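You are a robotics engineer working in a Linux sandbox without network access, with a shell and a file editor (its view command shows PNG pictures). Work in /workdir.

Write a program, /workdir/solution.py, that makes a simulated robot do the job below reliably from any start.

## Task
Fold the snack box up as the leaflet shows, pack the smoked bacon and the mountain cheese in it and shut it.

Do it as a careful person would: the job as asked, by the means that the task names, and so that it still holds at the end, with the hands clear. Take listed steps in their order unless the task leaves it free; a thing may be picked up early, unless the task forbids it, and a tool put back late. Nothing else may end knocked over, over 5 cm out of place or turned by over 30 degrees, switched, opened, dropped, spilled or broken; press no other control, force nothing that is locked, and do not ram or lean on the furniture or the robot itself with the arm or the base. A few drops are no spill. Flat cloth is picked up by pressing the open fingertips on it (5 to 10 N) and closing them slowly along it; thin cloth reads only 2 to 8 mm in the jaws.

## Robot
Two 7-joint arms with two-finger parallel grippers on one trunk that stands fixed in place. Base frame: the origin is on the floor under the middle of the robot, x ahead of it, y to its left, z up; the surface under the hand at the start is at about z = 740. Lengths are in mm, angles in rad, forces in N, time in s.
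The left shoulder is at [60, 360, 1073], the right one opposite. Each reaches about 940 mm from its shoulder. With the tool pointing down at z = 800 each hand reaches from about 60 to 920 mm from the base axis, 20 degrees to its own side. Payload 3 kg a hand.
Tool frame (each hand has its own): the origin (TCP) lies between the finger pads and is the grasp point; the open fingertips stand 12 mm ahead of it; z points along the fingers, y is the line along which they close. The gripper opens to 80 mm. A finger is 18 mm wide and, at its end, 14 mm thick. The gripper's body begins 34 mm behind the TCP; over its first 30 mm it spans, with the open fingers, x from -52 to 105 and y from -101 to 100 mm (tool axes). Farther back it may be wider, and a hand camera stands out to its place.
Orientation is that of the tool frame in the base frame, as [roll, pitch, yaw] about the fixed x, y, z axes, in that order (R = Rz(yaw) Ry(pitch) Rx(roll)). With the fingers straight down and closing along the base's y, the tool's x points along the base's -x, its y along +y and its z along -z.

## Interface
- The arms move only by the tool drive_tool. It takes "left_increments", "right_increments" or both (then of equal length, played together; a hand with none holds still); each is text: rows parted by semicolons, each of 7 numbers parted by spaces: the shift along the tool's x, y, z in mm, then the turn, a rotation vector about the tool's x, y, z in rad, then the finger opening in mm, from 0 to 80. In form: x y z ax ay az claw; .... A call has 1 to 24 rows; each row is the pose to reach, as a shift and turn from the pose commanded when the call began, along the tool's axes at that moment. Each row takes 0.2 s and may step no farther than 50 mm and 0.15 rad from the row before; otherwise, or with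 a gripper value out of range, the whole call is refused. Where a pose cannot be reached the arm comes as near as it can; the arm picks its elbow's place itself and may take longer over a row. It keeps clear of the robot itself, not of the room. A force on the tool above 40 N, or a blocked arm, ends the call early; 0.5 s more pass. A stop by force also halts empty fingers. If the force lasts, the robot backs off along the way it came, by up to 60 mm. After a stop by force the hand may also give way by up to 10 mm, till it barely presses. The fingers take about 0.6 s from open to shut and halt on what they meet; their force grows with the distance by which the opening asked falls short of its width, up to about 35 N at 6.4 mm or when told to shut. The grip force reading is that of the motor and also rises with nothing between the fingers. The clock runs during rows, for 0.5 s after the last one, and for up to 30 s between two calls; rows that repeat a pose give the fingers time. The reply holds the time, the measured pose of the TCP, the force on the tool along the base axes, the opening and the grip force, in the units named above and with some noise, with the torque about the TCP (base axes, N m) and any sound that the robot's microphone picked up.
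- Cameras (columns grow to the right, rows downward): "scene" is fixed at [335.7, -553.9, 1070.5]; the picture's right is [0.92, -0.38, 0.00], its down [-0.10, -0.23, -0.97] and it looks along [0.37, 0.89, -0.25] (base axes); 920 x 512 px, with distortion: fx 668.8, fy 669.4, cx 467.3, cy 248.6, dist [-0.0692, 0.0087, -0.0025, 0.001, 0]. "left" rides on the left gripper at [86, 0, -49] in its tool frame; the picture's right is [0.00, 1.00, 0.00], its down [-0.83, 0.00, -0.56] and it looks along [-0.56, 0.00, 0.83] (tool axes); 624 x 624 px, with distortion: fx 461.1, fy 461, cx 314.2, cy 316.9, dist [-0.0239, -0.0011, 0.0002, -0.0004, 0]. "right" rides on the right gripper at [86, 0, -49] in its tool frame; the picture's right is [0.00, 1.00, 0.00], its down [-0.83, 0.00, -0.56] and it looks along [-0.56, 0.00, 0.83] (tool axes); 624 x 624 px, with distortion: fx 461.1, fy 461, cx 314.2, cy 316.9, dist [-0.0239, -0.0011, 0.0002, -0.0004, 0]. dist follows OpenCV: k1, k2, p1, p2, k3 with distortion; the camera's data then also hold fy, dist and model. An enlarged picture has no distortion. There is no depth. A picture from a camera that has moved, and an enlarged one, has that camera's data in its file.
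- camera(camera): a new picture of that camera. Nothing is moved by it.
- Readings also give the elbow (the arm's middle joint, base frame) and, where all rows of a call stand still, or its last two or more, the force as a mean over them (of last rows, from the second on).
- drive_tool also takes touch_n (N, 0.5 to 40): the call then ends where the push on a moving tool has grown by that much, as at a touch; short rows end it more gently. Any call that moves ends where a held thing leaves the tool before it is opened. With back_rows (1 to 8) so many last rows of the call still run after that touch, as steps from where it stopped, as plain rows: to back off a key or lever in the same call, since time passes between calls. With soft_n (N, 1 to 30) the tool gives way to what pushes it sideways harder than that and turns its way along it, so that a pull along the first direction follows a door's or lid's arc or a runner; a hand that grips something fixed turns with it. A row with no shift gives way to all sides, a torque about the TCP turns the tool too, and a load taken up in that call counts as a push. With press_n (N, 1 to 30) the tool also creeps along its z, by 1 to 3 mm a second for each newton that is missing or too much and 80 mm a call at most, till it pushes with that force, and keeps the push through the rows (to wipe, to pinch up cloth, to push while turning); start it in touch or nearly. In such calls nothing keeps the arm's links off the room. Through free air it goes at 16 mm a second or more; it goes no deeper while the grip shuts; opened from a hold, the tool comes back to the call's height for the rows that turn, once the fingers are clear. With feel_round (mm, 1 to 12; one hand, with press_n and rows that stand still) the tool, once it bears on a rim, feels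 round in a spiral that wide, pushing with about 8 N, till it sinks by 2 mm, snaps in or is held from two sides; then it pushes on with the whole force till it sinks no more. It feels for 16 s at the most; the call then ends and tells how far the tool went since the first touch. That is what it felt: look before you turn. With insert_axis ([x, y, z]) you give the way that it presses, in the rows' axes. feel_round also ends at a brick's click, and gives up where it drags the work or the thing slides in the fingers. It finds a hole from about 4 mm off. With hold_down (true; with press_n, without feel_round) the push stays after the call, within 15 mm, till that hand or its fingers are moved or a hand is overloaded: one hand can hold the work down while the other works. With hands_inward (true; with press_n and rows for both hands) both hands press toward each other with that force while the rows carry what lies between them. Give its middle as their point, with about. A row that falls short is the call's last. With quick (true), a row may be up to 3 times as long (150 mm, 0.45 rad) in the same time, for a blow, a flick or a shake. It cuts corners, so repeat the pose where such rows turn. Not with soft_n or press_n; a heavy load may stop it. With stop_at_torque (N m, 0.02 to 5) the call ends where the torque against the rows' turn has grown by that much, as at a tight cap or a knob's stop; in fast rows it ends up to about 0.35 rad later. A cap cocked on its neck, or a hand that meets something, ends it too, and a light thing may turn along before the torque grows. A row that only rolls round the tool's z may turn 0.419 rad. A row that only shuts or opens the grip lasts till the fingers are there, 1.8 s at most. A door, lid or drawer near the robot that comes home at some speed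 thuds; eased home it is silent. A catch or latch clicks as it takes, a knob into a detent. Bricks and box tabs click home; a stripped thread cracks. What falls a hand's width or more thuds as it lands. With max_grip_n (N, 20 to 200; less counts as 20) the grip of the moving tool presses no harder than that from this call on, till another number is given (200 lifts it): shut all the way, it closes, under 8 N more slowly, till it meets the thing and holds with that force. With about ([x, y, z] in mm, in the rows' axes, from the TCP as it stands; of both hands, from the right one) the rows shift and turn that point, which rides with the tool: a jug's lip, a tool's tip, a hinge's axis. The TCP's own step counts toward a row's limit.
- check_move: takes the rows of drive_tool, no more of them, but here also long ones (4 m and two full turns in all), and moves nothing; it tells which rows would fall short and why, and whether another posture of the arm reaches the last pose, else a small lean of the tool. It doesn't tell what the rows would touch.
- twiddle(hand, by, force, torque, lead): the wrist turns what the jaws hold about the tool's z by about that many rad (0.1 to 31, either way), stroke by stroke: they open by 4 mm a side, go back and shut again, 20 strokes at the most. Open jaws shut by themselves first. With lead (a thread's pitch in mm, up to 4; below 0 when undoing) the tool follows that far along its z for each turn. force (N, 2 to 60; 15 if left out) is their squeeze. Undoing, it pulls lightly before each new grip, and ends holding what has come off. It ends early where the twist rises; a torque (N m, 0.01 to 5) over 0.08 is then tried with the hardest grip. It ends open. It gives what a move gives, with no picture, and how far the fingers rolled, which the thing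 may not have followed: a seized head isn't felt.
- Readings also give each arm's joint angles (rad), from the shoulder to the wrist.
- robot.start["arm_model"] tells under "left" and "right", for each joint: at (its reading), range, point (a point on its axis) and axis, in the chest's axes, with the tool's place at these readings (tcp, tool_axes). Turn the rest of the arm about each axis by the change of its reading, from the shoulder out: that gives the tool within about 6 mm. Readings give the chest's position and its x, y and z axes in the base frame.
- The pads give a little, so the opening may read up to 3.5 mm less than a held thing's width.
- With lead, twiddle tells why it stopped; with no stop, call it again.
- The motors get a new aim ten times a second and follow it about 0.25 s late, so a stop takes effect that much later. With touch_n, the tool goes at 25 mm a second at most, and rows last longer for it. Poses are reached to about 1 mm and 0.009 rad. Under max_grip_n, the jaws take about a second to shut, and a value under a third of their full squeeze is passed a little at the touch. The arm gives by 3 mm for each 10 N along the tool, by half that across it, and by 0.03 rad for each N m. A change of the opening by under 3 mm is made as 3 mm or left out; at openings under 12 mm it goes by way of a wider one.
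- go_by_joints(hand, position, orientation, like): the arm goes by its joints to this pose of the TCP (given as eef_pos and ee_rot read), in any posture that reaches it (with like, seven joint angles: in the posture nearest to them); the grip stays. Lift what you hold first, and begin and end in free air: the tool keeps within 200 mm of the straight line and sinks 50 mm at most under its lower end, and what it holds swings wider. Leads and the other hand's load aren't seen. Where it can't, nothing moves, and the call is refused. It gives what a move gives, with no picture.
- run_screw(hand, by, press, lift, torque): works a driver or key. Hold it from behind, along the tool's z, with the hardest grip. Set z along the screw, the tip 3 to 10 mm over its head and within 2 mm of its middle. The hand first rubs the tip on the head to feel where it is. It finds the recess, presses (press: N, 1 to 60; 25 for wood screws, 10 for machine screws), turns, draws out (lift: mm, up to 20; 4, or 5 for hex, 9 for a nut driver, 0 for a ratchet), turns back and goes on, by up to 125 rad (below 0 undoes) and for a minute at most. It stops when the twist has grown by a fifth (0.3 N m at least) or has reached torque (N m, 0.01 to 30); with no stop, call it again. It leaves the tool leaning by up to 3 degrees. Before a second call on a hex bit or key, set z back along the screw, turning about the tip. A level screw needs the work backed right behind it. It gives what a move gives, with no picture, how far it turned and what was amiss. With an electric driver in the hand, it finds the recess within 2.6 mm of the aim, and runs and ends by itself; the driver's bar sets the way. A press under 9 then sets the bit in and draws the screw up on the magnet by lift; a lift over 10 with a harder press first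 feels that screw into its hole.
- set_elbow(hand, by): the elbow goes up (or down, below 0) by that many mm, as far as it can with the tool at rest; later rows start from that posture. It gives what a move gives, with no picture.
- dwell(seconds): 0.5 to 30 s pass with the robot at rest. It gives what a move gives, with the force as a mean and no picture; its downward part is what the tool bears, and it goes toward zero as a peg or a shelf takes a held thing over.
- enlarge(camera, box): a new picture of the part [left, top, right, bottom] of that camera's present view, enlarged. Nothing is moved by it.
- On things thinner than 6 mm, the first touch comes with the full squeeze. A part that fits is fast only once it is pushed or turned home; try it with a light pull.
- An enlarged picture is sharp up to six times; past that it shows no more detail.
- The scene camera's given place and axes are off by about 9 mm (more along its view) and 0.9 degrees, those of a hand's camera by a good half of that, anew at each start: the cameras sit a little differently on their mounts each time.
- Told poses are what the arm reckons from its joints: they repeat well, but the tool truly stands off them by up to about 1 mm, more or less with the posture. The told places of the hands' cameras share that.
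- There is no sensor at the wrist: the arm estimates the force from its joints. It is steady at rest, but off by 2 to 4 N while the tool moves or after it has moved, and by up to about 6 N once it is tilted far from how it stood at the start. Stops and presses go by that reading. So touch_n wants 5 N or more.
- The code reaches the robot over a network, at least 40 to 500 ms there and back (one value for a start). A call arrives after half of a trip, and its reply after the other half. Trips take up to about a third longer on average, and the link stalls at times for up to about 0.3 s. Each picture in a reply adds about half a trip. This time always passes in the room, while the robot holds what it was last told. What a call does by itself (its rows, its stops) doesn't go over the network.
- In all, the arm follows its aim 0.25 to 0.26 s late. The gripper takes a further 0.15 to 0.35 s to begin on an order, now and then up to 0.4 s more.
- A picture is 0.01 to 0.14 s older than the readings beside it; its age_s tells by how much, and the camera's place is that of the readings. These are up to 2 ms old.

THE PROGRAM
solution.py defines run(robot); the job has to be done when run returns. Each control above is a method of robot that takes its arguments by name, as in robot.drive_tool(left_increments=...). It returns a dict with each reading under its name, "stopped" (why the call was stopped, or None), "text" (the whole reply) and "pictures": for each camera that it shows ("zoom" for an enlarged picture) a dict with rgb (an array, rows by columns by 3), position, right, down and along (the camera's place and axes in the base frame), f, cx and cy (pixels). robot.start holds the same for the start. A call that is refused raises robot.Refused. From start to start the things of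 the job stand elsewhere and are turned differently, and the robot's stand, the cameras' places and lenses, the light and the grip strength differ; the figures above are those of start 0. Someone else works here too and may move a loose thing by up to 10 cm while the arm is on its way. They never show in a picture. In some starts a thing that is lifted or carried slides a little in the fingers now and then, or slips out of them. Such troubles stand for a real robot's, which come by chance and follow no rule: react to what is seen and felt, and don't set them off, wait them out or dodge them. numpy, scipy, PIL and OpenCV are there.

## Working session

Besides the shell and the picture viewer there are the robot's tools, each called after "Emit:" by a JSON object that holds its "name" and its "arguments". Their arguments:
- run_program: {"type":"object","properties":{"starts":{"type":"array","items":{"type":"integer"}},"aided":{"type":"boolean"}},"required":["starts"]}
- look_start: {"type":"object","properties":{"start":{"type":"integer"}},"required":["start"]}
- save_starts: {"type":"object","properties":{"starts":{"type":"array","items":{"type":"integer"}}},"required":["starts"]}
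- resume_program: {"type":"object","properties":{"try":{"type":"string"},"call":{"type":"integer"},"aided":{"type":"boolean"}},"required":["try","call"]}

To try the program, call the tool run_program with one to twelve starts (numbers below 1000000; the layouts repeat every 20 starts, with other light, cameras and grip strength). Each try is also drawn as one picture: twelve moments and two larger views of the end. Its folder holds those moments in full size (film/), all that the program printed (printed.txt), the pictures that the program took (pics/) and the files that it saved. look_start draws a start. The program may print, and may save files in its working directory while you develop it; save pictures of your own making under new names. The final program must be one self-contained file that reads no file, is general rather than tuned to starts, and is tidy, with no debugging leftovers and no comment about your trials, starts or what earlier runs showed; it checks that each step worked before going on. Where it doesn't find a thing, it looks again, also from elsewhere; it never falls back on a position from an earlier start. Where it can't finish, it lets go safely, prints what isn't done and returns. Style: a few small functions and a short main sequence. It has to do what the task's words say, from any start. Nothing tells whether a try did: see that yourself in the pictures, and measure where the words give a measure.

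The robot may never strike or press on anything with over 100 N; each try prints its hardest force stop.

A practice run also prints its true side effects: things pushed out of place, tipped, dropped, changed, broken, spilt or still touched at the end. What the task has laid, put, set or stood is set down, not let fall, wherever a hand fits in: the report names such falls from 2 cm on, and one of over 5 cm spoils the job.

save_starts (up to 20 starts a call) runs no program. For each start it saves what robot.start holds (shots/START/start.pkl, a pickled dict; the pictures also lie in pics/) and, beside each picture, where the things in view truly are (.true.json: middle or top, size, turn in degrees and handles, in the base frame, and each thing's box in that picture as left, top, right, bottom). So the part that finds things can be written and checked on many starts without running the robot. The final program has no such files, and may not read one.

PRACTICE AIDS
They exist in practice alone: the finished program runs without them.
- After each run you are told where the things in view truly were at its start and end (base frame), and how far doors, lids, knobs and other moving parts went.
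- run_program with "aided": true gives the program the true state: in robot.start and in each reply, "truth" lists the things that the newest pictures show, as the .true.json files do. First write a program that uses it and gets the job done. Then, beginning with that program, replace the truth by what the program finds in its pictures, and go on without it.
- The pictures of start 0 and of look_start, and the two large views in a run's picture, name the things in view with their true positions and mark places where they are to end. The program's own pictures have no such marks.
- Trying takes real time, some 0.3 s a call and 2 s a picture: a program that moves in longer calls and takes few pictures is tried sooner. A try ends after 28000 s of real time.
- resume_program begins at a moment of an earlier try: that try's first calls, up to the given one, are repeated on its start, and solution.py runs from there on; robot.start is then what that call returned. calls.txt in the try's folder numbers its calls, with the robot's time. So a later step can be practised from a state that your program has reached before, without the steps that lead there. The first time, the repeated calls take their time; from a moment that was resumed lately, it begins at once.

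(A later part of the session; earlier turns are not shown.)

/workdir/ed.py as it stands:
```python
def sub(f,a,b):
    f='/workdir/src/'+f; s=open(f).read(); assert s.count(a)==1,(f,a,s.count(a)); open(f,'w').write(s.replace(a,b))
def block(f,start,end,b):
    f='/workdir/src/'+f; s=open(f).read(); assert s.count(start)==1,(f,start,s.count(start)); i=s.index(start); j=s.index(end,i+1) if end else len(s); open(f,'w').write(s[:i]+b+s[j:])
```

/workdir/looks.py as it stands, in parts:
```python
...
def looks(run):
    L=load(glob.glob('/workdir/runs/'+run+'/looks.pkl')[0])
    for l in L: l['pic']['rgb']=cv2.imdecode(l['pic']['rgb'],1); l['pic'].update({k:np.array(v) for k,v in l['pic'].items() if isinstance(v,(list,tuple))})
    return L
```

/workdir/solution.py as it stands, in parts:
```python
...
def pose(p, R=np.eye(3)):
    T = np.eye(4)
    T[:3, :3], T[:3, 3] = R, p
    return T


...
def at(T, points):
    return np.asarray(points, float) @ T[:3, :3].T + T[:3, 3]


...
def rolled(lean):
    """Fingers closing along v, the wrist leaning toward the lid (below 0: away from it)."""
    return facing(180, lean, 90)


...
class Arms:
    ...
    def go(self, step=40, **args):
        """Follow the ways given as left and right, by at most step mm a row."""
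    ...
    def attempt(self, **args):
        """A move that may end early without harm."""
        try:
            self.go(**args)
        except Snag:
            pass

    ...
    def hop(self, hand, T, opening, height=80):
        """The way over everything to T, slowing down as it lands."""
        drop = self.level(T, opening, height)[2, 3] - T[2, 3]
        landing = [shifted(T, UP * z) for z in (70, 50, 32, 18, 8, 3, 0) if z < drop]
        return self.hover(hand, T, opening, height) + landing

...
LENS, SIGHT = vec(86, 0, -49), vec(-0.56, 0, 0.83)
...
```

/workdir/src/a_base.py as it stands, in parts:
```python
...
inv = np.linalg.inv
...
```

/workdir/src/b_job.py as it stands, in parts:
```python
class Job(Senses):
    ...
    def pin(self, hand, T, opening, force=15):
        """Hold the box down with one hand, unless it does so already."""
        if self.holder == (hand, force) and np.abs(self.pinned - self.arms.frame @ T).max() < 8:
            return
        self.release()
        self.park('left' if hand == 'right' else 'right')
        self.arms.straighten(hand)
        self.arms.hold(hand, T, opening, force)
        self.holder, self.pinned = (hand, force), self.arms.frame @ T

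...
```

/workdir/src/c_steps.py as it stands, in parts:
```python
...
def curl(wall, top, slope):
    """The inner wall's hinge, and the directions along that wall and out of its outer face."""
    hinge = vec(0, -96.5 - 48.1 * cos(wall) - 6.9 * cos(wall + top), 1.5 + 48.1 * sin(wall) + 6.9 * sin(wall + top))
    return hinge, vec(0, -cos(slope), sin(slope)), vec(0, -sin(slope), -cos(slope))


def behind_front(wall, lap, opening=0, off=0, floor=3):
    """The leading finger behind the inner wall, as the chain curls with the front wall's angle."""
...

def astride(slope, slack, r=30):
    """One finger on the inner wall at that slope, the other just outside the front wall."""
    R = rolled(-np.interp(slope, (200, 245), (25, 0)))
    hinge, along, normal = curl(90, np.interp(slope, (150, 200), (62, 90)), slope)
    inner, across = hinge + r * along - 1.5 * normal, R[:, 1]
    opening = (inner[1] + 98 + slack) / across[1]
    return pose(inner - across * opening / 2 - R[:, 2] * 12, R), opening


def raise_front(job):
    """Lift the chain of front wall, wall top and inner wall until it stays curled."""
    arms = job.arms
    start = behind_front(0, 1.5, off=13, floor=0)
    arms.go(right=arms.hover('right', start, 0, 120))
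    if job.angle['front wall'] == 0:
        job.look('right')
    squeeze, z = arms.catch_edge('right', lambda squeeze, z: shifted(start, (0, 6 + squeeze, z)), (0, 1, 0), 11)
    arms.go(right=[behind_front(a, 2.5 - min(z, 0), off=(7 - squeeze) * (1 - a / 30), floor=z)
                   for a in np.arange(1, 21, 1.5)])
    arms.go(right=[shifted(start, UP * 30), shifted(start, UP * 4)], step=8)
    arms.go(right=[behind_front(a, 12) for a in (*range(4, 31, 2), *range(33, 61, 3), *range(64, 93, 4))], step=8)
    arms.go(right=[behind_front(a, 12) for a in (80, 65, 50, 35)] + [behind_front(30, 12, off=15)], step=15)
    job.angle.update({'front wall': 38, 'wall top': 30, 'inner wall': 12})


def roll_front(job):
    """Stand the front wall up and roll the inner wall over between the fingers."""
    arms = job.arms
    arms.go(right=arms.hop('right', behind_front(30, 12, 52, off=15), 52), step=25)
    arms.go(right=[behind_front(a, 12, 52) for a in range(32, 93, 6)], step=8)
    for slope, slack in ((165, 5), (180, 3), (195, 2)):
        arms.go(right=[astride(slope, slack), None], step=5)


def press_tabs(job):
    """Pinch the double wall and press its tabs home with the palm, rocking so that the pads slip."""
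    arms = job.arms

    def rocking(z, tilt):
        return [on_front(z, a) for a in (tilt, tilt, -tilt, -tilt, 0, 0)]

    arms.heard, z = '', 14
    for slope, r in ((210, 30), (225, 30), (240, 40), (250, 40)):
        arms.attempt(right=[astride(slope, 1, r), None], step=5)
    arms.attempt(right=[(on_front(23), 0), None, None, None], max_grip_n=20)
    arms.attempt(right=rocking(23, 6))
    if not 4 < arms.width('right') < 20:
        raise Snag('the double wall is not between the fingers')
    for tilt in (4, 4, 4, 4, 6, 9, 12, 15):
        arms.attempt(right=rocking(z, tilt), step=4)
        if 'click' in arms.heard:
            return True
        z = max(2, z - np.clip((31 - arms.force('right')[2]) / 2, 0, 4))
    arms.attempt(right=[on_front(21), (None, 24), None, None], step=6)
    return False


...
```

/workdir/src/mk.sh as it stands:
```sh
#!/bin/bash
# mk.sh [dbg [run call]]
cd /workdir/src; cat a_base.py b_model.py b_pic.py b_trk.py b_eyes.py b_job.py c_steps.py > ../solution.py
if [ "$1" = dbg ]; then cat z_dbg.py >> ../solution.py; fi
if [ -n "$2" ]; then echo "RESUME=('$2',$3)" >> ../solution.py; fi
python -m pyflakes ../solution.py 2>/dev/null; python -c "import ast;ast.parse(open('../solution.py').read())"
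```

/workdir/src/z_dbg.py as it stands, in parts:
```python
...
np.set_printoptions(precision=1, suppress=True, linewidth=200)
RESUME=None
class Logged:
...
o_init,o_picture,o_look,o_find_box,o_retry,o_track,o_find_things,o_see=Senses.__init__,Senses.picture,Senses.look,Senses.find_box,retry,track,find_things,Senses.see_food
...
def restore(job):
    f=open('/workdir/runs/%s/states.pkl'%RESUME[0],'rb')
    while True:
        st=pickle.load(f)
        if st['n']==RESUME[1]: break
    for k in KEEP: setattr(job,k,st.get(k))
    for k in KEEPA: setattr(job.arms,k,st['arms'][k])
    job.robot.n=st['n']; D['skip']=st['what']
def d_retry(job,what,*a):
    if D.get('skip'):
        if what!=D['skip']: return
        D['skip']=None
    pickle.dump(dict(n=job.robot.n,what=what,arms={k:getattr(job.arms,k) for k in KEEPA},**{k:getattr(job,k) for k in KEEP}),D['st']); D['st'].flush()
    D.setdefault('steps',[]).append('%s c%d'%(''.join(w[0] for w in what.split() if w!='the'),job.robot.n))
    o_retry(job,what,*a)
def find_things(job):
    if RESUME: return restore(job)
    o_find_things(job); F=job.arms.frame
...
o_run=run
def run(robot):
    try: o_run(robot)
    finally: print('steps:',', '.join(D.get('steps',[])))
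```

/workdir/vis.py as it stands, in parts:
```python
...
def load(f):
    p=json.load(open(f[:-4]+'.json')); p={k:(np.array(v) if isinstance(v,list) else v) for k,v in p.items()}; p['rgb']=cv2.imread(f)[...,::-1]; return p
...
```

```bash
cd /workdir && cat > fr.py <<'E'
# front-wall calls in the true box frame
import sys,glob,numpy as np; from calls import load
np.set_printoptions(precision=1,suppress=True,linewidth=220)
for d in sorted(glob.glob('runs/'+sys.argv[1])):
    C=load(d+'/calls.pkl'); L=load(d+'/looks.pkl'); first=True; out=[]
    for c in C:
        w=c['where'][-1] if c['where'] else ''
        if w in('roll_front','press_tabs'):
            l=[l for l in L if l['call']<c['n']][-1]; nx=[l for l in L if l['call']>c['n']][0]; F=nx['prior'][0]; r=c['reply']
            if first:
                e=np.linalg.inv(l['frame'])@F; e2=np.linalg.inv(nx['frame'])@F; g=lambda e:np.r_[(e@[0,-96,0,1])[:2]-(0,-96),np.degrees(e[1,0])]
                print(d,'frame err before',g(e),'after',g(e2)); first=False
            p=(np.linalg.inv(F)@np.r_[r['right_eef_pos'],1])[:3]
            out.append('c%d %.0f,%.0f w%.0f f%.0f,%.0f%s'%(c['n'],p[1],p[2],r['right_grip_width'],*r['right_contact_force'][1:],'!' if r['stopped'] else '*' if 'click' in r['text'] else ''))
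    print('   ',' | '.join(out[1:]))
E
python fr.py '062_start[12]*'; python fr.py '062_start[47]'
```

```text
runs/062_start1 frame err before [ 0.3  0.6 -0.1] after [ 4.2 -0.6  1. ]
    c167 -101,63 w52 f-4,1 | c168 -89,63 w46 f-8,6 | c169 -88,58 w46 f-10,14 | c170 -86,53 w44 f-7,22 | c171 -85,41 w37 f1,5 | c172 -85,39 w30 f-1,4 | c173 -84,28 w28 f1,2 | c174 -86,26 w23 f3,2 | c175 -90,26 w21 f7,4 | c176 -91,27 w18 f2,7 | c177 -92,25 w16 f-5,19 | c178 -92,21 w14 f-7,23 | c179 -93,19 w13 f-8,24 | c180 -93,19 w13 f-10,32 | c181 -93,19 w12 f-11,29 | c182 -92,20 w10 f-1,0! | c183 -92,17 w10 f-7,27*
runs/062_start10 frame err before [ 0.4  0.5 -0.1] after [ 0.4  0.8 -0.1]
    c147 -101,64 w52 f-4,3 | c148 -90,63 w48 f-6,7 | c149 -87,55 w45 f-3,7 | c150 -86,47 w42 f-3,9 | c151 -86,40 w36 f2,5 | c152 -85,39 w30 f0,5 | c153 -85,28 w28 f1,3 | c154 -86,27 w23 f4,5 | c155 -89,27 w22 f8,6 | c156 -90,28 w20 f7,7 | c180 -209,64 w52 f-1,2 | c181 -102,65 w52 f-6,7 | c182 -88,59 w47 f-4,-1 | c183 -86,52 w47 f-1,2 | c184 -86,43 w43 f0,4 | c185 -86,38 w36 f-1,0 | c186 -87,37 w28 f-2,2 | c187 -86,26 w28 f2,2 | c188 -87,24 w22 f4,-2 | c189 -91,25 w16 f5,1 | c190 -94,24 w9 f1,6 | c191 -94,22 w9 f-1,15*
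runs/062_start13 frame err before [ 0.9  0.2 -0.2] after [ 0.9 -0.  -0.4]
    c158 -102,64 w52 f-9,4 | c159 -89,62 w46 f-6,6 | c160 -87,55 w46 f-4,7 | c161 -87,49 w44 f-3,8 | c162 -85,41 w37 f2,3 | c163 -85,39 w31 f1,4 | c164 -85,27 w27 f2,3 | c165 -86,25 w22 f5,3 | c166 -91,26 w15 f2,6 | c167 -94,24 w9 f0,2 | c168 -94,22 w9 f-4,16 | c169 -94,19 w9 f-7,18 | c170 -93,18 w9 f-7,22*
runs/062_start14 frame err before [-1.2  0.4 -0. ] after [-2.9  0.2  0.2]
    c170 -101,64 w52 f-3,2 | c171 -89,62 w46 f-7,6 | c172 -87,55 w46 f-6,8 | c173 -85,49 w44 f-5,11 | c174 -85,41 w37 f-1,4 | c175 -85,38 w31 f0,3 | c176 -84,28 w28 f1,3 | c177 -85,26 w23 f5,2 | c178 -89,26 w21 f6,4 | c179 -91,27 w19 f3,6 | c180 -90,25 w19 f-0,20 | c181 -90,21 w18 f-2,21 | c182 -91,19 w17 f-5,21 | c183 -91,19 w17 f-8,32 | c184 -91,19 w16 f-7,31 | c185 -91,19 w16 f-9,30 | c186 -91,21 w14 f-2,3! | c187 -91,22 w12 f-3,2! | c188 -93,21 w24 f-2,0 | c189 -85,38 w36 f-1,-0 | c190 -87,36 w30 f-1,-1 | c191 -85,25 w30 f-1,-1 | c192 -88,22 w22 f-1,-0 | c193 -93,22 w10 f1,-1 | c194 -94,22 w10 f-2,0 | c195 -93,20 w10 f-7,14*
runs/062_start2 frame err before [ 1.   0.1 -0.1] after [-1.2  0.4  0.2]
    c147 -102,63 w52 f-5,3 | c148 -88,61 w46 f-8,5 | c149 -88,58 w46 f-13,17 | c150 -87,55 w44 f-11,26 | c151 -85,56 w53 f-0,3! | c152 -86,39 w31 f0,5 | c153 -85,27 w28 f0,5 | c154 -87,26 w23 f2,6 | c155 -91,26 w22 f3,7 | c156 -93,26 w19 f0,7 | c157 -93,24 w18 f-6,24 | c158 -93,22 w18 f-6,26 | c159 -93,19 w17 f-5,24 | c160 -93,19 w17 f-7,32 | c161 -93,19 w17 f-7,30 | c162 -93,19 w16 f-7,32 | c163 -92,21 w14 f0,2! | c164 -91,22 w10 f0,5! | c165 -94,21 w24 f-1,1 | c166 -87,38 w36 f0,1 | c167 -87,35 w30 f0,2 | c168 -87,25 w27 f-0,1 | c169 -89,22 w21 f-0,1 | c170 -94,22 w9 f-0,-0 | c171 -94,22 w9 f-1,1 | c172 -94,20 w9 f-6,16*
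runs/062_start4 frame err before [-0.4 -0.  -0. ] after [ 0.1 -0.  -0.2]
    c158 -101,63 w51 f-4,3 | c159 -88,62 w46 f-6,6 | c160 -86,55 w46 f-5,8 | c161 -86,49 w44 f-4,12 | c162 -84,40 w37 f2,3 | c163 -85,38 w30 f2,3 | c164 -84,28 w27 f2,2 | c165 -87,24 w22 f3,3 | c166 -91,25 w14 f1,3 | c167 -94,24 w9 f-4,4 | c168 -93,21 w9 f-7,15 | c169 -93,18 w9 f-4,16 | c170 -93,18 w9 f-8,24*
runs/062_start7 frame err before [ 0.1 -0.4 -0.1] after [ 0.2  0.6 -0.3]
    c147 -102,64 w51 f-5,4 | c148 -89,62 w46 f-6,8 | c149 -87,56 w47 f-5,14 | c150 -86,50 w43 f-3,17 | c151 -85,40 w38 f2,4 | c152 -86,37 w29 f3,3 | c153 -85,26 w28 f3,5 | c154 -87,24 w22 f4,4 | c155 -92,25 w16 f3,6 | c156 -95,23 w9 f-1,4 | c157 -94,20 w9 f-5,17 | c158 -94,18 w9 f-5,20*
```

```bash
cd /workdir && cat ang.py; for r in "062_start2 146 158" "062_start1 166 177" "062_start10 146 157" "062_start13 157 168" "062_start14 169 180"; do echo $r; python ang.py $r 'front wall,wall top,inner wall,left side,right side,left front ear,right front ear' | cut -c1-150; done
```

```text
import sys,glob; from calls import load
L=load(glob.glob('/workdir/runs/'+sys.argv[1]+'/calls.pkl')[0]); a,b=int(sys.argv[2]),int(sys.argv[3]); names=sys.argv[4].split(',')
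f=lambda v:' '.join('%.0f'%x for x in v)
for c in L:
    r=c['reply']
    if a<=c['n']<=b and 'left_eef_pos' in r:
        T={t['name'].replace('snack box ',''):t for t in r['truth']}; hs=[h for h in('left','right') if h+'_increments' in c['args']]
        print(c['n'],c['where'][-1] if c['where'] else '',[T[n]['now'] if n in T else None for n in names],'box',f(T['snack box']['centre']) if 'snack box' in T else '',*['%s %s | %s w%.0f'%(h[0],' '.join('%.1f'%x for x in r[h+'_eef_pos']),f(r[h+'_contact_force']),r[h+'_grip_width']) for h in hs])
062_start2 146 158
146 roll_front [39.3, 29.2, 1.5, None, 77.9, 84.5, 84.8] box 525 155 741 r 512.8 -54.6 805.1 | -1 -1 2 w52
147 roll_front [92.7, 51.5, 7.3, 81.9, 79.4, 108.9, 104.1] box 525 155 741 r 520.0 50.9 803.3 | -2 -5 3 w52
148 roll_front [93.0, 61.5, 11.0, 81.6, 81.5, 113.2, 109.8] box 525 155 741 r 521.9 64.2 801.2 | -1 -8 5 w46
149 roll_front [92.8, 60.8, 18.9, 82.2, 82.4, 112.7, 110.5] box 525 155 741 r 521.8 65.1 797.7 | -5 -13 17 w46
150 roll_front [92.3, 56.2, 33.2, 83.8, 83.7, 112.4, 110.2] box 525 155 741 r 522.1 66.0 794.6 | -8 -11 26 w44
151 press_tabs [90.9, 60.1, 28.1, 85.0, 84.1, 97.5, 97.5] box 526 156 741 r 523.0 67.2 795.9 | -1 -0 3 w53
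152 press_tabs [87.5, 88.7, 51.5, 89.4, 89.4, 89.4, 89.4] box 526 155 741 r 521.9 66.6 778.7 | 1 0 5 w31
153 press_tabs [88.6, 94.3, 62.3, 89.6, 89.6, 89.5, 89.5] box 526 155 741 r 520.7 67.3 766.7 | -2 0 5 w28
154 press_tabs [88.7, 95.4, 64.0, 89.9, 89.9, 89.5, 89.5] box 526 153 741 r 520.7 65.9 765.8 | -1 2 6 w23
155 press_tabs [88.8, 91.2, 70.0, 89.3, 89.2, 89.5, 89.5] box 526 149 741 r 520.6 61.6 765.8 | -2 3 7 w22
156 press_tabs [89.6, 81.9, 82.6, 88.8, 88.8, 89.6, 90.1] box 526 148 741 r 521.1 59.5 765.9 | -1 0 7 w19
157 press_tabs [90.5, 77.2, 89.0, 88.7, 88.6, 90.0, 91.0] box 526 148 741 r 521.6 59.7 764.1 | -8 -6 24 w18
158 press_tabs [90.5, 75.1, 92.5, 88.6, 88.5, 90.0, 91.0] box 527 148 741 r 522.3 59.5 761.7 | -5 -6 26 w18
062_start1 166 177
166 roll_front [38.3, 31.5, 1.5, None, 79.0, 85.1, 84.0] box 540 214 741 r 535.2 4.6 804.3 | 1 0 1 w52
167 roll_front [92.0, 53.4, 7.3, 81.2, 80.9, 102.6, 101.9] box 540 214 741 r 537.9 111.2 803.5 | 0 -4 1 w52
168 roll_front [92.4, 58.8, 12.0, 81.6, 81.6, 105.8, 105.8] box 540 214 741 r 539.1 124.0 802.8 | -0 -8 6 w46
169 roll_front [92.3, 52.4, 30.3, 82.0, 82.0, 105.5, 105.4] box 540 214 741 r 539.5 125.1 797.8 | -2 -10 14 w46
170 roll_front [91.7, 51.4, 43.0, 83.8, 83.8, 104.0, 103.9] box 540 214 741 r 539.9 126.3 793.0 | -1 -7 22 w44
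171 press_tabs [90.4, 72.4, 51.7, 87.4, 87.4, 93.7, 93.7] box 540 214 741 r 539.0 128.1 781.1 | 3 1 5 w37
172 press_tabs [87.4, 84.5, 53.2, 88.5, 88.5, 89.4, 89.4] box 539 214 741 r 538.6 127.3 778.6 | 1 -1 4 w30
173 press_tabs [88.5, 96.4, 55.0, 89.9, 89.9, 89.5, 89.5] box 539 214 741 r 538.3 128.4 768.3 | 0 1 2 w28
174 press_tabs [88.7, 96.5, 62.6, 90.0, 90.0, 89.5, 89.5] box 539 213 741 r 538.3 126.5 766.0 | 1 3 2 w23
175 press_tabs [88.7, 89.8, 72.1, 89.3, 89.3, 89.5, 89.5] box 539 211 741 r 537.5 122.6 766.1 | 2 7 4 w21
176 press_tabs [89.4, 78.7, 88.1, 88.6, 88.6, 89.7, 89.8] box 539 211 741 r 538.3 121.3 766.7 | -1 2 7 w18
177 press_tabs [90.2, 73.1, 96.7, 88.5, 88.4, 90.3, 90.4] box 539 211 741 r 538.9 120.8 764.8 | -4 -5 19 w16
062_start10 146 157
146 roll_front [36.1, 34.6, 1.5, None, 79.1, 84.7, 85.1] box 525 228 741 r 515.6 16.5 805.0 | -1 -1 3 w52
147 roll_front [91.1, 54.8, 6.6, 81.9, 80.2, 98.7, 101.9] box 525 228 741 r 521.0 124.5 803.8 | 3 -4 3 w52
148 roll_front [91.5, 57.1, 14.7, 82.7, 81.6, 99.6, 103.4] box 525 228 741 r 523.6 135.4 802.6 | 0 -6 7 w48
149 roll_front [91.1, 63.9, 24.6, 84.7, 84.7, 98.5, 104.2] box 525 228 741 r 523.4 138.3 795.1 | 4 -3 7 w45
150 roll_front [90.8, 69.1, 37.5, 86.7, 88.3, 96.2, 100.8] box 525 228 741 r 523.4 139.3 787.0 | 1 -3 9 w42
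151 press_tabs [87.7, 91.6, 33.3, 89.2, 89.2, 90.0, 90.0] box 525 228 741 r 522.3 139.6 780.5 | 1 2 5 w36
152 press_tabs [88.1, 96.7, 38.7, 90.0, 90.0, 90.0, 90.0] box 525 227 741 r 522.4 140.0 779.3 | 2 0 5 w30
153 press_tabs [88.6, 97.3, 56.2, 90.0, 90.0, 89.5, 89.5] box 525 227 741 r 522.1 140.4 767.8 | 2 1 3 w28
154 press_tabs [88.7, 96.8, 62.1, 90.0, 90.0, 89.5, 89.5] box 525 226 741 r 522.3 138.9 766.9 | 1 4 5 w23
155 press_tabs [88.7, 93.5, 66.8, 90.0, 89.9, 89.5, 89.5] box 525 224 741 r 521.5 136.4 767.2 | 1 8 6 w22
156 press_tabs [88.7, 89.2, 73.0, 89.8, 89.8, 89.5, 89.5] box 525 224 741 r 521.8 135.0 767.6 | 1 7 7 w20
157 stand_back [87.7, 84.7, 62.5, 88.9, 88.9, 89.4, 89.4] box 525 224 741 r 521.7 135.1 768.8 | 4 -0 3 w44
062_start13 157 168
157 roll_front [38.7, 31.5, 1.5, None, 79.9, 85.7, 84.2] box 572 128 741 r 564.5 -81.4 804.6 | -0 1 -0 w52
158 roll_front [91.8, 48.5, 12.8, 81.8, 80.8, 101.4, 99.3] box 572 128 741 r 568.7 24.5 803.5 | -3 -9 4 w52
159 roll_front [91.5, 53.5, 21.0, 82.3, 82.3, 100.1, 99.1] box 572 128 741 r 571.2 37.8 802.2 | 2 -6 6 w46
160 roll_front [91.4, 51.5, 38.5, 82.8, 82.8, 99.5, 98.3] box 572 128 741 r 571.3 39.7 795.3 | 1 -4 7 w46
161 roll_front [91.0, 48.1, 58.2, 84.2, 83.9, 97.4, 96.5] box 572 128 741 r 571.3 40.2 788.5 | 1 -3 8 w44
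162 press_tabs [89.3, 66.9, 58.4, 86.6, 86.6, 92.5, 92.5] box 572 128 741 r 569.6 42.2 781.1 | 1 2 3 w37
163 press_tabs [87.2, 75.9, 62.4, 87.7, 87.7, 89.3, 89.3] box 572 128 741 r 569.6 41.5 778.8 | -0 1 4 w31
164 press_tabs [88.2, 87.5, 67.1, 89.0, 89.0, 89.5, 89.5] box 572 128 741 r 569.8 42.3 767.3 | 1 2 3 w27
165 press_tabs [88.7, 90.5, 71.0, 89.2, 89.1, 89.7, 89.7] box 572 128 741 r 569.4 40.8 765.3 | -0 5 3 w22
166 press_tabs [89.5, 72.7, 98.7, 88.3, 88.3, 89.8, 89.9] box 572 126 741 r 568.9 35.4 765.8 | -1 2 6 w15
167 press_tabs [89.9, 72.3, 107.8, 88.4, 88.4, 89.6, 89.6] box 572 127 741 r 569.5 33.3 764.4 | -0 0 2 w9
168 press_tabs [90.0, 75.6, 104.7, 88.6, 88.6, 89.6, 89.6] box 572 127 741 r 570.2 33.2 762.0 | -3 -4 16 w9
062_start14 169 180
169 roll_front [35.4, 34.8, 1.5, None, None, 86.5, 83.1] box 539 165 741 r 530.1 -46.0 805.3 | 0 -3 0 w52
170 roll_front [88.5, 56.1, 7.8, 81.8, 81.0, 95.1, 97.4] box 539 165 741 r 533.3 61.0 804.4 | 3 -3 2 w52
171 roll_front [91.5, 58.1, 14.6, 83.0, 82.5, 99.5, 101.8] box 539 165 741 r 534.8 72.4 802.2 | 0 -7 6 w46
172 roll_front [91.3, 57.1, 32.6, 83.6, 83.7, 98.8, 101.6] box 539 165 741 r 534.9 75.1 795.2 | -0 -6 8 w46
173 roll_front [91.0, 58.8, 44.5, 85.2, 85.9, 97.4, 100.0] box 539 165 741 r 535.1 76.3 789.0 | -0 -5 11 w44
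174 press_tabs [86.8, 79.6, 47.0, 87.9, 87.9, 89.3, 89.3] box 539 165 741 r 533.8 77.0 781.1 | 1 -1 4 w37
175 press_tabs [87.3, 88.4, 49.4, 89.4, 89.4, 89.4, 89.4] box 539 164 741 r 533.8 77.0 778.4 | -0 0 3 w31
176 press_tabs [88.6, 96.9, 56.2, 90.0, 90.0, 89.5, 89.5] box 539 164 741 r 533.3 77.4 768.0 | -0 1 3 w28
177 press_tabs [88.7, 96.4, 62.7, 90.0, 90.0, 89.5, 89.5] box 539 163 741 r 533.5 76.8 766.5 | 0 5 2 w23
178 press_tabs [88.7, 90.6, 70.9, 89.8, 89.8, 89.5, 89.5] box 538 160 741 r 533.0 72.4 766.4 | -2 6 4 w21
179 press_tabs [88.6, 84.5, 80.1, 88.8, 88.8, 89.5, 89.5] box 539 160 741 r 534.0 71.2 767.2 | -1 3 6 w19
180 press_tabs [89.2, 80.9, 84.8, 88.7, 88.7, 89.7, 89.7] box 539 160 741 r 534.8 71.5 764.7 | -4 -0 20 w19
```

```bash
cd /workdir && python - <<'E'
from ed import *
sub('b_job.py',"np.abs(self.pinned - self.arms.frame @ T).max() < 8:","np.abs(self.pinned - at(self.arms.frame @ T, LENS)).max() < 8:")
sub('b_job.py',"(hand, force), self.arms.frame @ T","(hand, force), at(self.arms.frame @ T, LENS)")
block('c_steps.py','def astride(','def raise_front(','''def astride(slope, r, slack):
    """One finger r along the inner wall at that slope, the other just outside the front wall."""
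    R = rolled(-np.interp(slope, (200, 245), (25, 0)))
    hinge, along, normal = curl(np.interp(slope, (195, 225), (85, 90)), np.interp(slope, (150, 200), (62, 90)), slope)
    inner, across = hinge + r * along - 1.5 * normal, R[:, 1]
    opening = (inner[1] + 98 + slack) / across[1]
    return pose(inner - across * opening / 2 - R[:, 2] * 12, R), opening


''')
block('c_steps.py','def roll_front(','def press_tabs(','''def roll_front(job):
    """Roll the inner wall over the ears.  At the end the finger draws it upward, or its tabs would jam on the base."""
    arms = job.arms
    arms.go(right=arms.hop('right', behind_front(30, 12, 52, off=15), 52), step=25)
    arms.go(right=[behind_front(a, 10, 52) for a in range(32, 87, 6)], step=8)
    for slope, r in ((165, 24), (180, 24), (195, 26), (210, 30), (225, 35), (238, 40), (250, 36), (260, 32)):
        arms.attempt(right=[astride(slope, r, 7), None], step=4)


''')
sub('c_steps.py','''    for slope, r in ((210, 30), (225, 30), (240, 40), (250, 40)):
        arms.attempt(right=[astride(slope, 1, r), None], step=5)
''','')
sub('z_dbg.py',"    o_retry(job,what,*a)\n","    o_retry(job,what,*a)\n    if what==STOP: raise SystemExit\n")
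sub('z_dbg.py',"RESUME=None","RESUME=STOP=None")
sub('z_dbg.py',"    try: o_run(robot)\n","    try: o_run(robot)\n    except SystemExit: pass\n")
E
src/mk.sh dbg 062_start2 133; echo "STOP='the front wall'" >> solution.py
```

```text
(no output)
```

Emit:
{"name": "resume_program", "arguments": {"try": "062_start2", "call": 133, "aided": true}}

```text
start 2: the program crashed; ended at 313 s after 0 calls; force stops 0; side effects: snack box is still touched; snack box lid is still touched; picture: runs/063_start2/film.png
truly, at the start (base frame, mm): snack box middle [618.0, 142.0, 741.0], turned -12.0 degrees; smoked bacon middle [556.0, -183.0, 757.0], turned 94.0 degrees; snack box inside top [618.0, 144.0, 743.0], turned -12.0 degrees; mountain cheese middle [648.0, -176.0, 757.0], turned 94.0 degrees; snack box back wall middle [642.0, 261.0, 741.0], turned to -0.0 degrees (shut 90.0, open 0.0); snack box left back ear middle [529.0, 284.0, 741.0], turned to 0.0 degrees (shut 90.0, open 0.0); snack box left side middle [504.0, 166.0, 741.0], turned to 0.0 degrees (shut 90.0, open 0.0); snack box lid middle [666.0, 374.0, 741.0], turned to 0.0 degrees (shut 90.0, open 0.0); snack box left lid wing middle [563.0, 398.0, 741.0], turned to 0.0 degrees (shut 90.0, open 0.0); picnic board middle [602.0, -180.0, 744.0], turned 94.0 degrees; snack box right back ear middle [755.0, 236.0, 741.0], turned to 0.0 degrees (shut 90.0, open 0.0); snack box right side middle [731.0, 119.0, 741.0], turned to 0.0 degrees (shut 90.0, open 0.0); snack box front wall middle [593.0, 24.0, 741.0], turned to -0.0 degrees (shut 90.0, open 0.0); snack box right lid wing middle [770.0, 355.0, 741.0], turned to 0.0 degrees (shut 90.0, open 0.0); snack box left front ear middle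 [479.0, 46.0, 741.0], turned to -0.0 degrees (shut 90.0, open 0.0); snack box wall top middle [587.0, -3.0, 741.0], turned to -0.0 degrees (shut 90.0, open 0.0)
truly, at the end (base frame, mm): snack box middle [525.0, 153.0, 741.0], turned -3.0 degrees; smoked bacon middle [556.0, -183.0, 757.0], turned 94.0 degrees; snack box inside top [525.0, 154.0, 743.0], turned -3.0 degrees; mountain cheese middle [648.0, -176.0, 757.0], turned 94.0 degrees; snack box back wall middle [532.0, 273.0, 741.0], turned to -0.0 degrees (shut 90.0, open 0.0); snack box right back ear middle [601.0, 244.0, 771.0], turned to 83.6 degrees (shut 90.0, open 0.0); snack box left back ear middle [462.0, 253.0, 769.0], turned to 83.5 degrees (shut 90.0, open 0.0); snack box lid middle [539.0, 388.0, 741.0], turned to 0.0 degrees (shut 90.0, open 0.0); snack box left front ear middle [453.0, 61.0, 769.0], turned to 84.5 degrees (shut 90.0, open 0.0); snack box front wall middle [517.0, 32.0, 742.0], turned to 0.0 degrees (shut 90.0, open 0.0); snack box wall top middle [516.0, 5.0, 742.0], turned to -0.0 degrees (shut 90.0, open 0.0); snack box right lid wing middle [644.0, 385.0, 742.0], turned to 0.1 degrees (shut 90.0, open 0.0); snack box inner wall middle [514.0, -22.0, 742.0], turned to 0.0 degrees (shut 90.0, open 0.0); snack box left lid wing middle [433.0, 398.0, 742.0], turned to 0.1 degrees (shut 90.0, open 0.0); snack box right side middle [621.0, 147.0, 765.0], turned to 77.1 degrees (shut 90.0, open 0.0); snack box left side middle [430.0, 158.0, 765.0], turned to 82.0 degrees (shut 90.0, open 0.0)
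truly, parts that move: snack box back wall turns from 90 (shut) to 0 (open) degrees: -0 at the start, -0 to -0 on the way, -0 at the end; snack box left back ear turns from 90 (shut) to 0 (open) degrees: 0 at the start, -26.9 to 144 on the way, 83.5 at the end; snack box left side turns from 90 (shut) to 0 (open) degrees: 0 at the start, 0 to 146.9 on the way, 82 at the end; snack box lid turns from 90 (shut) to 0 (open) degrees: 0 at the start, -0.1 to 0 on the way, 0 at the end; snack box left lid wing turns from 90 (shut) to 0 (open) degrees: 0 at the start, 0 to 0.1 on the way, 0.1 at the end; snack box right back ear turns from 90 (shut) to 0 (open) degrees: 0 at the start, -8.9 to 145 on the way, 83.6 at the end; snack box right side turns from 90 (shut) to 0 (open) degrees: 0 at the start, 0 to 138.8 on the way, 77.1 at the end; snack box front wall turns from 90 (shut) to 0 (open) degrees: -0 at the start, -0 to -0 on the way, 0 at the end
steps: fw c133
Traceback (most recent call last):
  File "solution.py", line 1363, in run
    try: o_run(robot)
         ~~~~~^^^^^^^
  File "solution.py", line 1252, in run
    fold_front(job, x)
    ~~~~~~~~~~^^^^^^^^
  File "solution.py", line 1007, in fold_front
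    retry(job, 'the front wall', act, lambda: job.angle['front wall'] > 85)
    ~~~~~^^^^^^^^^^^^^^^^^^^^^^^^^^^^^^^^^^^^^^^^^^^^^^^^^^^^^^^^^^^^^^^^^^
  File "solution.py", line 1354, in d_retry
    o_retry(job,what,*a)
    ~~~~~~~^^^^^^^^^^^^^
  File "solution.py", line 769, in retry
    act()
    ~~~^^
  File "solution.py", line 998, in act
    job.pin('left', tips_at((0, 125, 3), LEFT_BACK, 80), 80)
    ~~~~~~~^^^^^^^^^^^^^^^^^^^^^^^^^^^^^^^^^^^^^^^^^^^^^^^^^
  File "solution.py", line 737, in pin
    if self.holder == (hand, force) and np.abs(self.pinned - at(self.arms.frame @ T, LENS)).max() < 8:
                                               ~~~~~~~~~~~~^~~~~~~~~~~~~~~~~~~~~~~~~~~~~~~
ValueError: operands could not be broadcast together with shapes (4,4) (3,)
```

```bash
cd /workdir && python - <<'E'
from ed import *
sub('z_dbg.py',"    job.robot.n=st['n'];","    if np.ndim(job.pinned)==2: job.pinned=at(job.pinned,LENS)\n    job.robot.n=st['n'];")
E
src/mk.sh dbg 062_start2 133; echo "STOP='the front wall'" >> solution.py
```

```text
(no output)
```

Emit:
{"name": "resume_program", "arguments": {"try": "062_start2", "call": 133, "aided": true}}

```text
start 2: the program ran to its end; ended at 663 s after 152 calls; force stops 36, the hardest at 64 N; side effects: none; picture: runs/064_start2/film.png
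truly, at the start (base frame, mm): snack box middle [618.0, 142.0, 741.0], turned -12.0 degrees; smoked bacon middle [556.0, -183.0, 757.0], turned 94.0 degrees; snack box inside top [618.0, 144.0, 743.0], turned -12.0 degrees; mountain cheese middle [648.0, -176.0, 757.0], turned 94.0 degrees; snack box back wall middle [642.0, 261.0, 741.0], turned to -0.0 degrees (shut 90.0, open 0.0); snack box left back ear middle [529.0, 284.0, 741.0], turned to 0.0 degrees (shut 90.0, open 0.0); snack box left side middle [504.0, 166.0, 741.0], turned to 0.0 degrees (shut 90.0, open 0.0); snack box lid middle [666.0, 374.0, 741.0], turned to 0.0 degrees (shut 90.0, open 0.0); snack box left lid wing middle [563.0, 398.0, 741.0], turned to 0.0 degrees (shut 90.0, open 0.0); picnic board middle [602.0, -180.0, 744.0], turned 94.0 degrees; snack box right back ear middle [755.0, 236.0, 741.0], turned to 0.0 degrees (shut 90.0, open 0.0); snack box right side middle [731.0, 119.0, 741.0], turned to 0.0 degrees (shut 90.0, open 0.0); snack box front wall middle [593.0, 24.0, 741.0], turned to -0.0 degrees (shut 90.0, open 0.0); snack box right lid wing middle [770.0, 355.0, 741.0], turned to 0.0 degrees (shut 90.0, open 0.0); snack box left front ear middle [479.0, 46.0, 741.0], turned to -0.0 degrees (shut 90.0, open 0.0); snack box wall top middle [587.0, -3.0, 741.0], turned to -0.0 degrees (shut 90.0, open 0.0)
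truly, at the end (base frame, mm): snack box middle [526.0, 81.0, 742.0], turned -5.0 degrees; smoked bacon middle [556.0, -183.0, 757.0], turned 94.0 degrees; snack box inside top [526.0, 83.0, 743.0], turned -5.0 degrees; mountain cheese middle [648.0, -176.0, 757.0], turned 94.0 degrees; snack box lid flap middle [554.0, 427.0, 742.0], turned to 0.1 degrees (shut 90.0, open 0.0); snack box wall top middle [516.0, -40.0, 785.0], turned to 54.3 degrees (shut 90.0, open 0.0); picnic board middle [602.0, -180.0, 744.0], turned 94.0 degrees; snack box inner wall middle [518.0, -17.0, 797.0], turned to 46.3 degrees (shut 90.0, open 0.0); snack box front wall middle [517.0, -29.0, 762.0], turned to 56.6 degrees (shut 90.0, open 0.0); snack box right front ear middle [584.0, -20.0, 769.0], turned to 84.8 degrees (shut 90.0, open 0.0); snack box left front ear middle [455.0, -9.0, 767.0], turned to 85.3 degrees (shut 90.0, open 0.0); snack box lid middle [545.0, 316.0, 741.0], turned to 0.0 degrees (shut 90.0, open 0.0); snack box right lid wing middle [651.0, 311.0, 742.0], turned to 0.1 degrees (shut 90.0, open 0.0); snack box left lid wing middle [440.0, 328.0, 742.0], turned to 0.1 degrees (shut 90.0, open 0.0); snack box left side middle [433.0, 88.0, 766.0], turned to 86.5 degrees (shut 90.0, open 0.0); snack box right side middle [621.0, 73.0, 765.0], turned to 81.7 degrees (shut 90.0, open 0.0)
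truly, parts that move: snack box back wall turns from 90 (shut) to 0 (open) degrees: -0 at the start, -0.3 to 0.3 on the way, -0 at the end; snack box left back ear turns from 90 (shut) to 0 (open) degrees: 0 at the start, 0 to 90.4 on the way, 82.9 at the end; snack box left side turns from 90 (shut) to 0 (open) degrees: 0 at the start, 0 to 90.6 on the way, 86.5 at the end; snack box lid turns from 90 (shut) to 0 (open) degrees: 0 at the start, 0 to 0.2 on the way, 0 at the end; snack box left lid wing turns from 90 (shut) to 0 (open) degrees: 0 at the start, 0 to 0.1 on the way, 0.1 at the end; snack box right back ear turns from 90 (shut) to 0 (open) degrees: 0 at the start, 0 to 91.4 on the way, 83 at the end; snack box right side turns from 90 (shut) to 0 (open) degrees: 0 at the start, 0 to 91.5 on the way, 81.7 at the end; snack box front wall turns from 90 (shut) to 0 (open) degrees: -0 at the start, -0 to 100.6 on the way, 56.6 at the end
its limit at 43 N
  c204 <genexpr>/press_tabs stopped in row 7 (right hand): the force on the tool passed its limit at 44 N
  c205 <genexpr>/press_tabs stopped in row 7 (right hand): the force on the tool passed its limit at 44 N
  c206 <genexpr>/press_tabs stopped in row 6 (right hand): the force on the tool passed its limit at 43 N
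  c207 <genexpr>/press_tabs stopped in row 3 (right hand): the force on the tool passed its limit at 59 N
  c208 <genexpr>/press_tabs stopped in row 3 (right hand): the force on the tool passed its limit at 49 N
  c209 <genexpr>/press_tabs stopped in row 8 (right hand): the force on the tool passed its limit at 42 N
  c210 <genexpr>/press_tabs stopped in row 7 (right hand): the force on the tool passed its limit at 43 N
  c211 <genexpr>/press_tabs stopped in row 7 (right hand): the force on the tool passed its limit at 44 N
  c212 <genexpr>/press_tabs stopped in row 7 (right hand): the force on the tool passed its limit at 44 N
  c213 <genexpr>/press_tabs stopped in row 8 (right hand): the force on the tool passed its limit at 43 N
  c214 <genexpr>/press_tabs stopped in row 22 (right hand): the force on the tool passed its limit at 40 N
  c215 <genexpr>/press_tabs stopped in row 6 (right hand): the force on the tool passed its limit at 40 N
  c216 <genexpr>/press_tabs stopped in row 6 (right hand): the force on the tool passed its limit at 44 N
the front wall: the double wall is not between the fingers
516 c225 #2 find 0.71 moved [  6.1 -62.   -0.6] iw=12(46)
  c234 raise_front/catch_edge stopped in row 21 (right hand): the force on the tool passed its limit at 40 N
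the front wall: stopped in row 21 (right hand): the force on the tool passed its limit at 40 N (the readings are from after the stop); the commanded pose is now the measured one
  c248 raise_front/catch_edge stopped in row 22 (right hand): the force on the tool passed its limit at 40 N
the front wall: stopped in row 22 (right hand): the force on the tool passed its limit at 40 N (the readings are from after the stop); the commanded pose is now the measured one
the front wall: the right finger did not land on the table
  c276 raise_front/catch_edge stopped in row 21 (right hand): the force on the tool passed its limit at 40 N
the front wall: stopped in row 21 (right hand): the force on the tool passed its limit at 40 N (the readings are from after the stop); the commanded pose is now the measured one
Not done: the front wall, and all that follows it.
steps: fw c133
```

```bash
cd /workdir; python ang.py 064_start2 134 200 'front wall,wall top,inner wall,left side,right side,left front ear,right front ear' | cut -c1-150 | grep -v -E 'park|release|catch'
```

```text
136 hold [0.0, -0.0, 0.0, 82.0, 77.1, None, 84.8] box 524 153 742 l 533.1 286.4 765.3 | 1 -2 2 w80
137 hold [0.0, -0.0, 0.0, 82.0, 77.1, None, 84.8] box 524 153 741 l 532.6 285.7 757.5 | -0 -1 16 w80
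138 hold [0.0, -0.0, 0.0, 82.0, 77.1, None, 84.8] box 524 153 741 l 532.6 285.7 757.5 | -0 -1 16 w80
139 raise_front [0.0, -0.0, 0.0, 82.0, 77.1, 84.5, 84.8] box 524 153 741 r 512.0 -63.5 872.2 | -2 0 0 w0
146 raise_front [19.5, 17.9, 14.2, 82.0, 77.1, 84.5, 84.8] box 524 155 741 r 514.5 -33.8 809.2 | -2 -7 2 w0
147 raise_front [4.5, 4.3, 0.9, 82.0, 77.1, 84.5, 84.7] box 524 155 741 r 511.9 -64.0 756.2 | -2 1 0 w0
148 raise_front [64.3, 24.7, 9.2, 82.0, 77.1, 84.5, 84.7] box 524 155 741 r 518.3 23.9 828.4 | -2 -3 5 w0
149 raise_front [98.4, 37.9, 11.5, 74.2, 76.1, 131.9, 138.0] box 524 155 742 r 521.0 75.3 814.4 | -2 -7 4 w0
150 raise_front [47.4, 15.8, 1.5, 73.1, 75.3, 84.5, 84.8] box 524 155 741 r 514.1 -33.0 813.0 | -1 -1 1 w0
151 roll_front [47.4, 15.8, 1.5, 73.2, 75.3, 84.5, 84.8] box 524 155 741 r 512.3 -54.5 805.2 | -0 -1 1 w52
152 roll_front [95.8, 33.1, 8.4, 73.3, 74.9, 112.1, 116.7] box 524 155 742 r 519.5 46.2 809.4 | -0 -4 3 w52
153 roll_front [99.1, 44.9, 11.1, 71.5, 74.1, 127.8, 135.6] box 524 155 741 r 520.3 60.0 802.7 | -1 -4 8 w38
154 roll_front [100.2, 51.3, 10.1, 71.3, 73.0, 130.8, 137.3] box 524 155 741 r 520.6 61.8 799.9 | -3 -3 17 w38
155 roll_front [100.6, 55.2, 7.9, 72.3, 72.0, 133.9, 137.2] box 524 155 741 r 520.7 62.3 798.5 | -7 -6 31 w39
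156 roll_front [99.2, 53.0, 6.8, 71.5, 71.4, 129.0, 128.7] box 526 158 741 r 521.9 63.8 800.7 | 3 -1 8 w42
157 roll_front [98.1, 53.9, 7.8, 72.9, 72.9, 125.7, 126.6] box 527 161 741 r 523.4 66.9 803.7 | 1 -1 7 w39
158 roll_front [96.5, 54.8, 9.3, 75.1, 75.1, 121.0, 122.0] box 529 163 741 r 525.5 69.8 806.9 | -0 -4 7 w37
159 roll_front [90.5, 82.8, 7.1, 88.6, 88.1, 93.3, 104.1] box 530 163 741 r 526.0 73.0 802.3 | -1 -1 7 w28
160 roll_front [88.0, 95.1, 14.1, 89.8, 91.5, 90.0, 95.4] box 530 161 741 r 526.3 71.4 797.8 | 0 -2 4 w22
161 press_tabs [88.7, 96.8, 62.1, 90.0, 91.1, 89.5, 89.6] box 528 153 741 r 522.1 64.1 773.6 | 0 4 23 w20
162 press_tabs [88.7, 96.4, 62.8, 90.0, 91.1, 89.5, 89.6] box 528 152 741 r 522.0 64.0 772.1 | 2 4 20 w20
163 stand_back [88.0, 91.0, 51.7, 89.2, 89.2, 89.5, 89.5] box 528 152 741 r 522.3 64.0 772.4 | -2 -1 2 w44
164 stand_back [56.7, 54.3, 33.8, 86.7, 81.7, 85.5, 84.8] box 526 142 742 r 519.5 59.8 851.3 | -0 -1 -0 w44
165 stand_back [56.7, 54.3, 33.8, 86.7, 81.7, 85.5, 84.8] box 526 142 742 l 533.0 289.1 854.6 | -1 -1 0 w80
168 view [56.7, 54.3, 33.8, 86.7, 81.7, 85.5, 84.8] box 526 142 742 l 472.9 206.5 1036.7 | -0 -1 0 w80
172 hold [56.7, 54.3, 33.8, 86.7, 81.7, None, None] box 526 142 742 l 537.2 275.3 765.5 | -0 -1 1 w80
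173 hold [56.7, 54.3, 33.8, 86.7, 81.7, None, None] box 526 142 741 l 536.1 274.9 757.8 | -1 -2 12 w80
174 hold [56.7, 54.3, 33.8, 86.7, 81.7, None, None] box 526 142 741 l 536.1 275.0 757.7 | 0 -4 17 w80
175 raise_front [56.7, 54.3, 33.8, 86.7, 81.7, None, 84.8] box 526 142 741 r 511.1 -75.1 872.7 | -2 1 1 w10
181 raise_front [56.7, 54.2, 31.7, None, 81.4, 85.0, 84.8] box 526 142 741 r 514.0 -39.5 806.1 | -1 -1 1 w0
182 raise_front [56.7, 54.2, 31.7, None, None, 85.0, 84.8] box 526 142 741 r 511.0 -73.8 756.6 | -1 1 3 w0
183 raise_front [56.7, 54.2, 31.8, None, 81.4, 84.8, 84.8] box 526 142 741 r 518.6 14.1 827.7 | 0 -1 1 w0
184 raise_front [70.6, 61.8, 34.9, 85.0, 81.4, 86.8, 88.0] box 526 142 741 r 522.4 66.3 815.7 | 0 -1 2 w0
185 raise_front [56.7, 54.3, 33.8, None, 81.4, 84.5, 84.8] box 526 142 741 r 513.5 -43.5 812.1 | -1 1 1 w0
186 roll_front [56.7, 54.3, 33.8, None, None, 84.5, 84.8] box 526 142 741 r 511.8 -64.8 805.5 | 0 -1 2 w52
187 roll_front [63.4, 57.7, 34.0, 84.7, 81.4, 85.4, 84.8] box 526 142 741 r 519.8 37.1 809.5 | -0 -2 2 w52
188 roll_front [79.0, 58.9, 31.8, 84.2, 81.1, 87.9, 92.6] box 526 142 741 r 520.6 49.0 809.6 | -8 -6 21 w37
189 roll_front [73.5, 57.2, 31.2, 84.2, 81.2, 87.0, 86.1] box 526 147 741 r 521.4 50.1 810.2 | -2 -3 6 w37
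190 roll_front [64.9, 69.3, 28.3, 84.5, 81.9, 85.6, 84.6] box 527 148 741 r 522.6 48.6 810.4 | -2 -4 8 w39
191 roll_front [41.1, 81.3, 37.7, 88.3, 87.9, 85.6, 86.8] box 529 167 741 r 524.7 51.6 798.2 | -2 -2 8 w39
192 roll_front [42.8, 77.1, 44.4, 89.6, 88.7, 89.0, 92.1] box 529 168 741 r 525.4 53.6 798.3 | -2 -1 8 w39
193 roll_front [44.9, 72.1, 50.0, 89.9, 88.7, 91.4, 96.1] box 529 168 741 r 526.4 56.7 799.6 | 1 -2 7 w36
194 roll_front [45.4, 72.1, 49.9, 90.3, 89.1, 89.2, 94.2] box 530 167 741 r 527.6 60.3 802.3 | 1 -0 6 w29
195 roll_front [45.0, 73.3, 48.7, 90.6, 89.8, 87.6, 91.2] box 531 165 741 r 528.8 62.1 803.4 | 2 -0 6 w21
196 press_tabs [50.5, 70.4, 50.1, 89.9, 88.8, 92.9, 99.0] box 532 164 741 r 530.0 61.5 803.3 | -3 -2 8 w32
197 press_tabs [54.0, 69.4, 50.2, 89.5, 88.7, 94.9, 101.2] box 531 157 741 r 531.0 64.6 803.8 | -4 -2 8 w16
198 press_tabs [56.0, 69.5, 49.6, 90.0, 89.2, 90.8, 99.3] box 530 151 741 r 530.2 67.3 804.1 | -2 -1 7 w1
199 press_tabs [57.0, 69.5, 49.3, 90.1, 89.5, 89.6, 97.7] box 530 150 741 r 530.3 67.7 803.9 | -1 -0 6 w1
200 press_tabs [58.6, 69.7, 48.7, 90.1, 89.7, 88.3, 95.4] box 530 150 741 r 530.5 68.5 803.8 | -3 -1 7 w1
```

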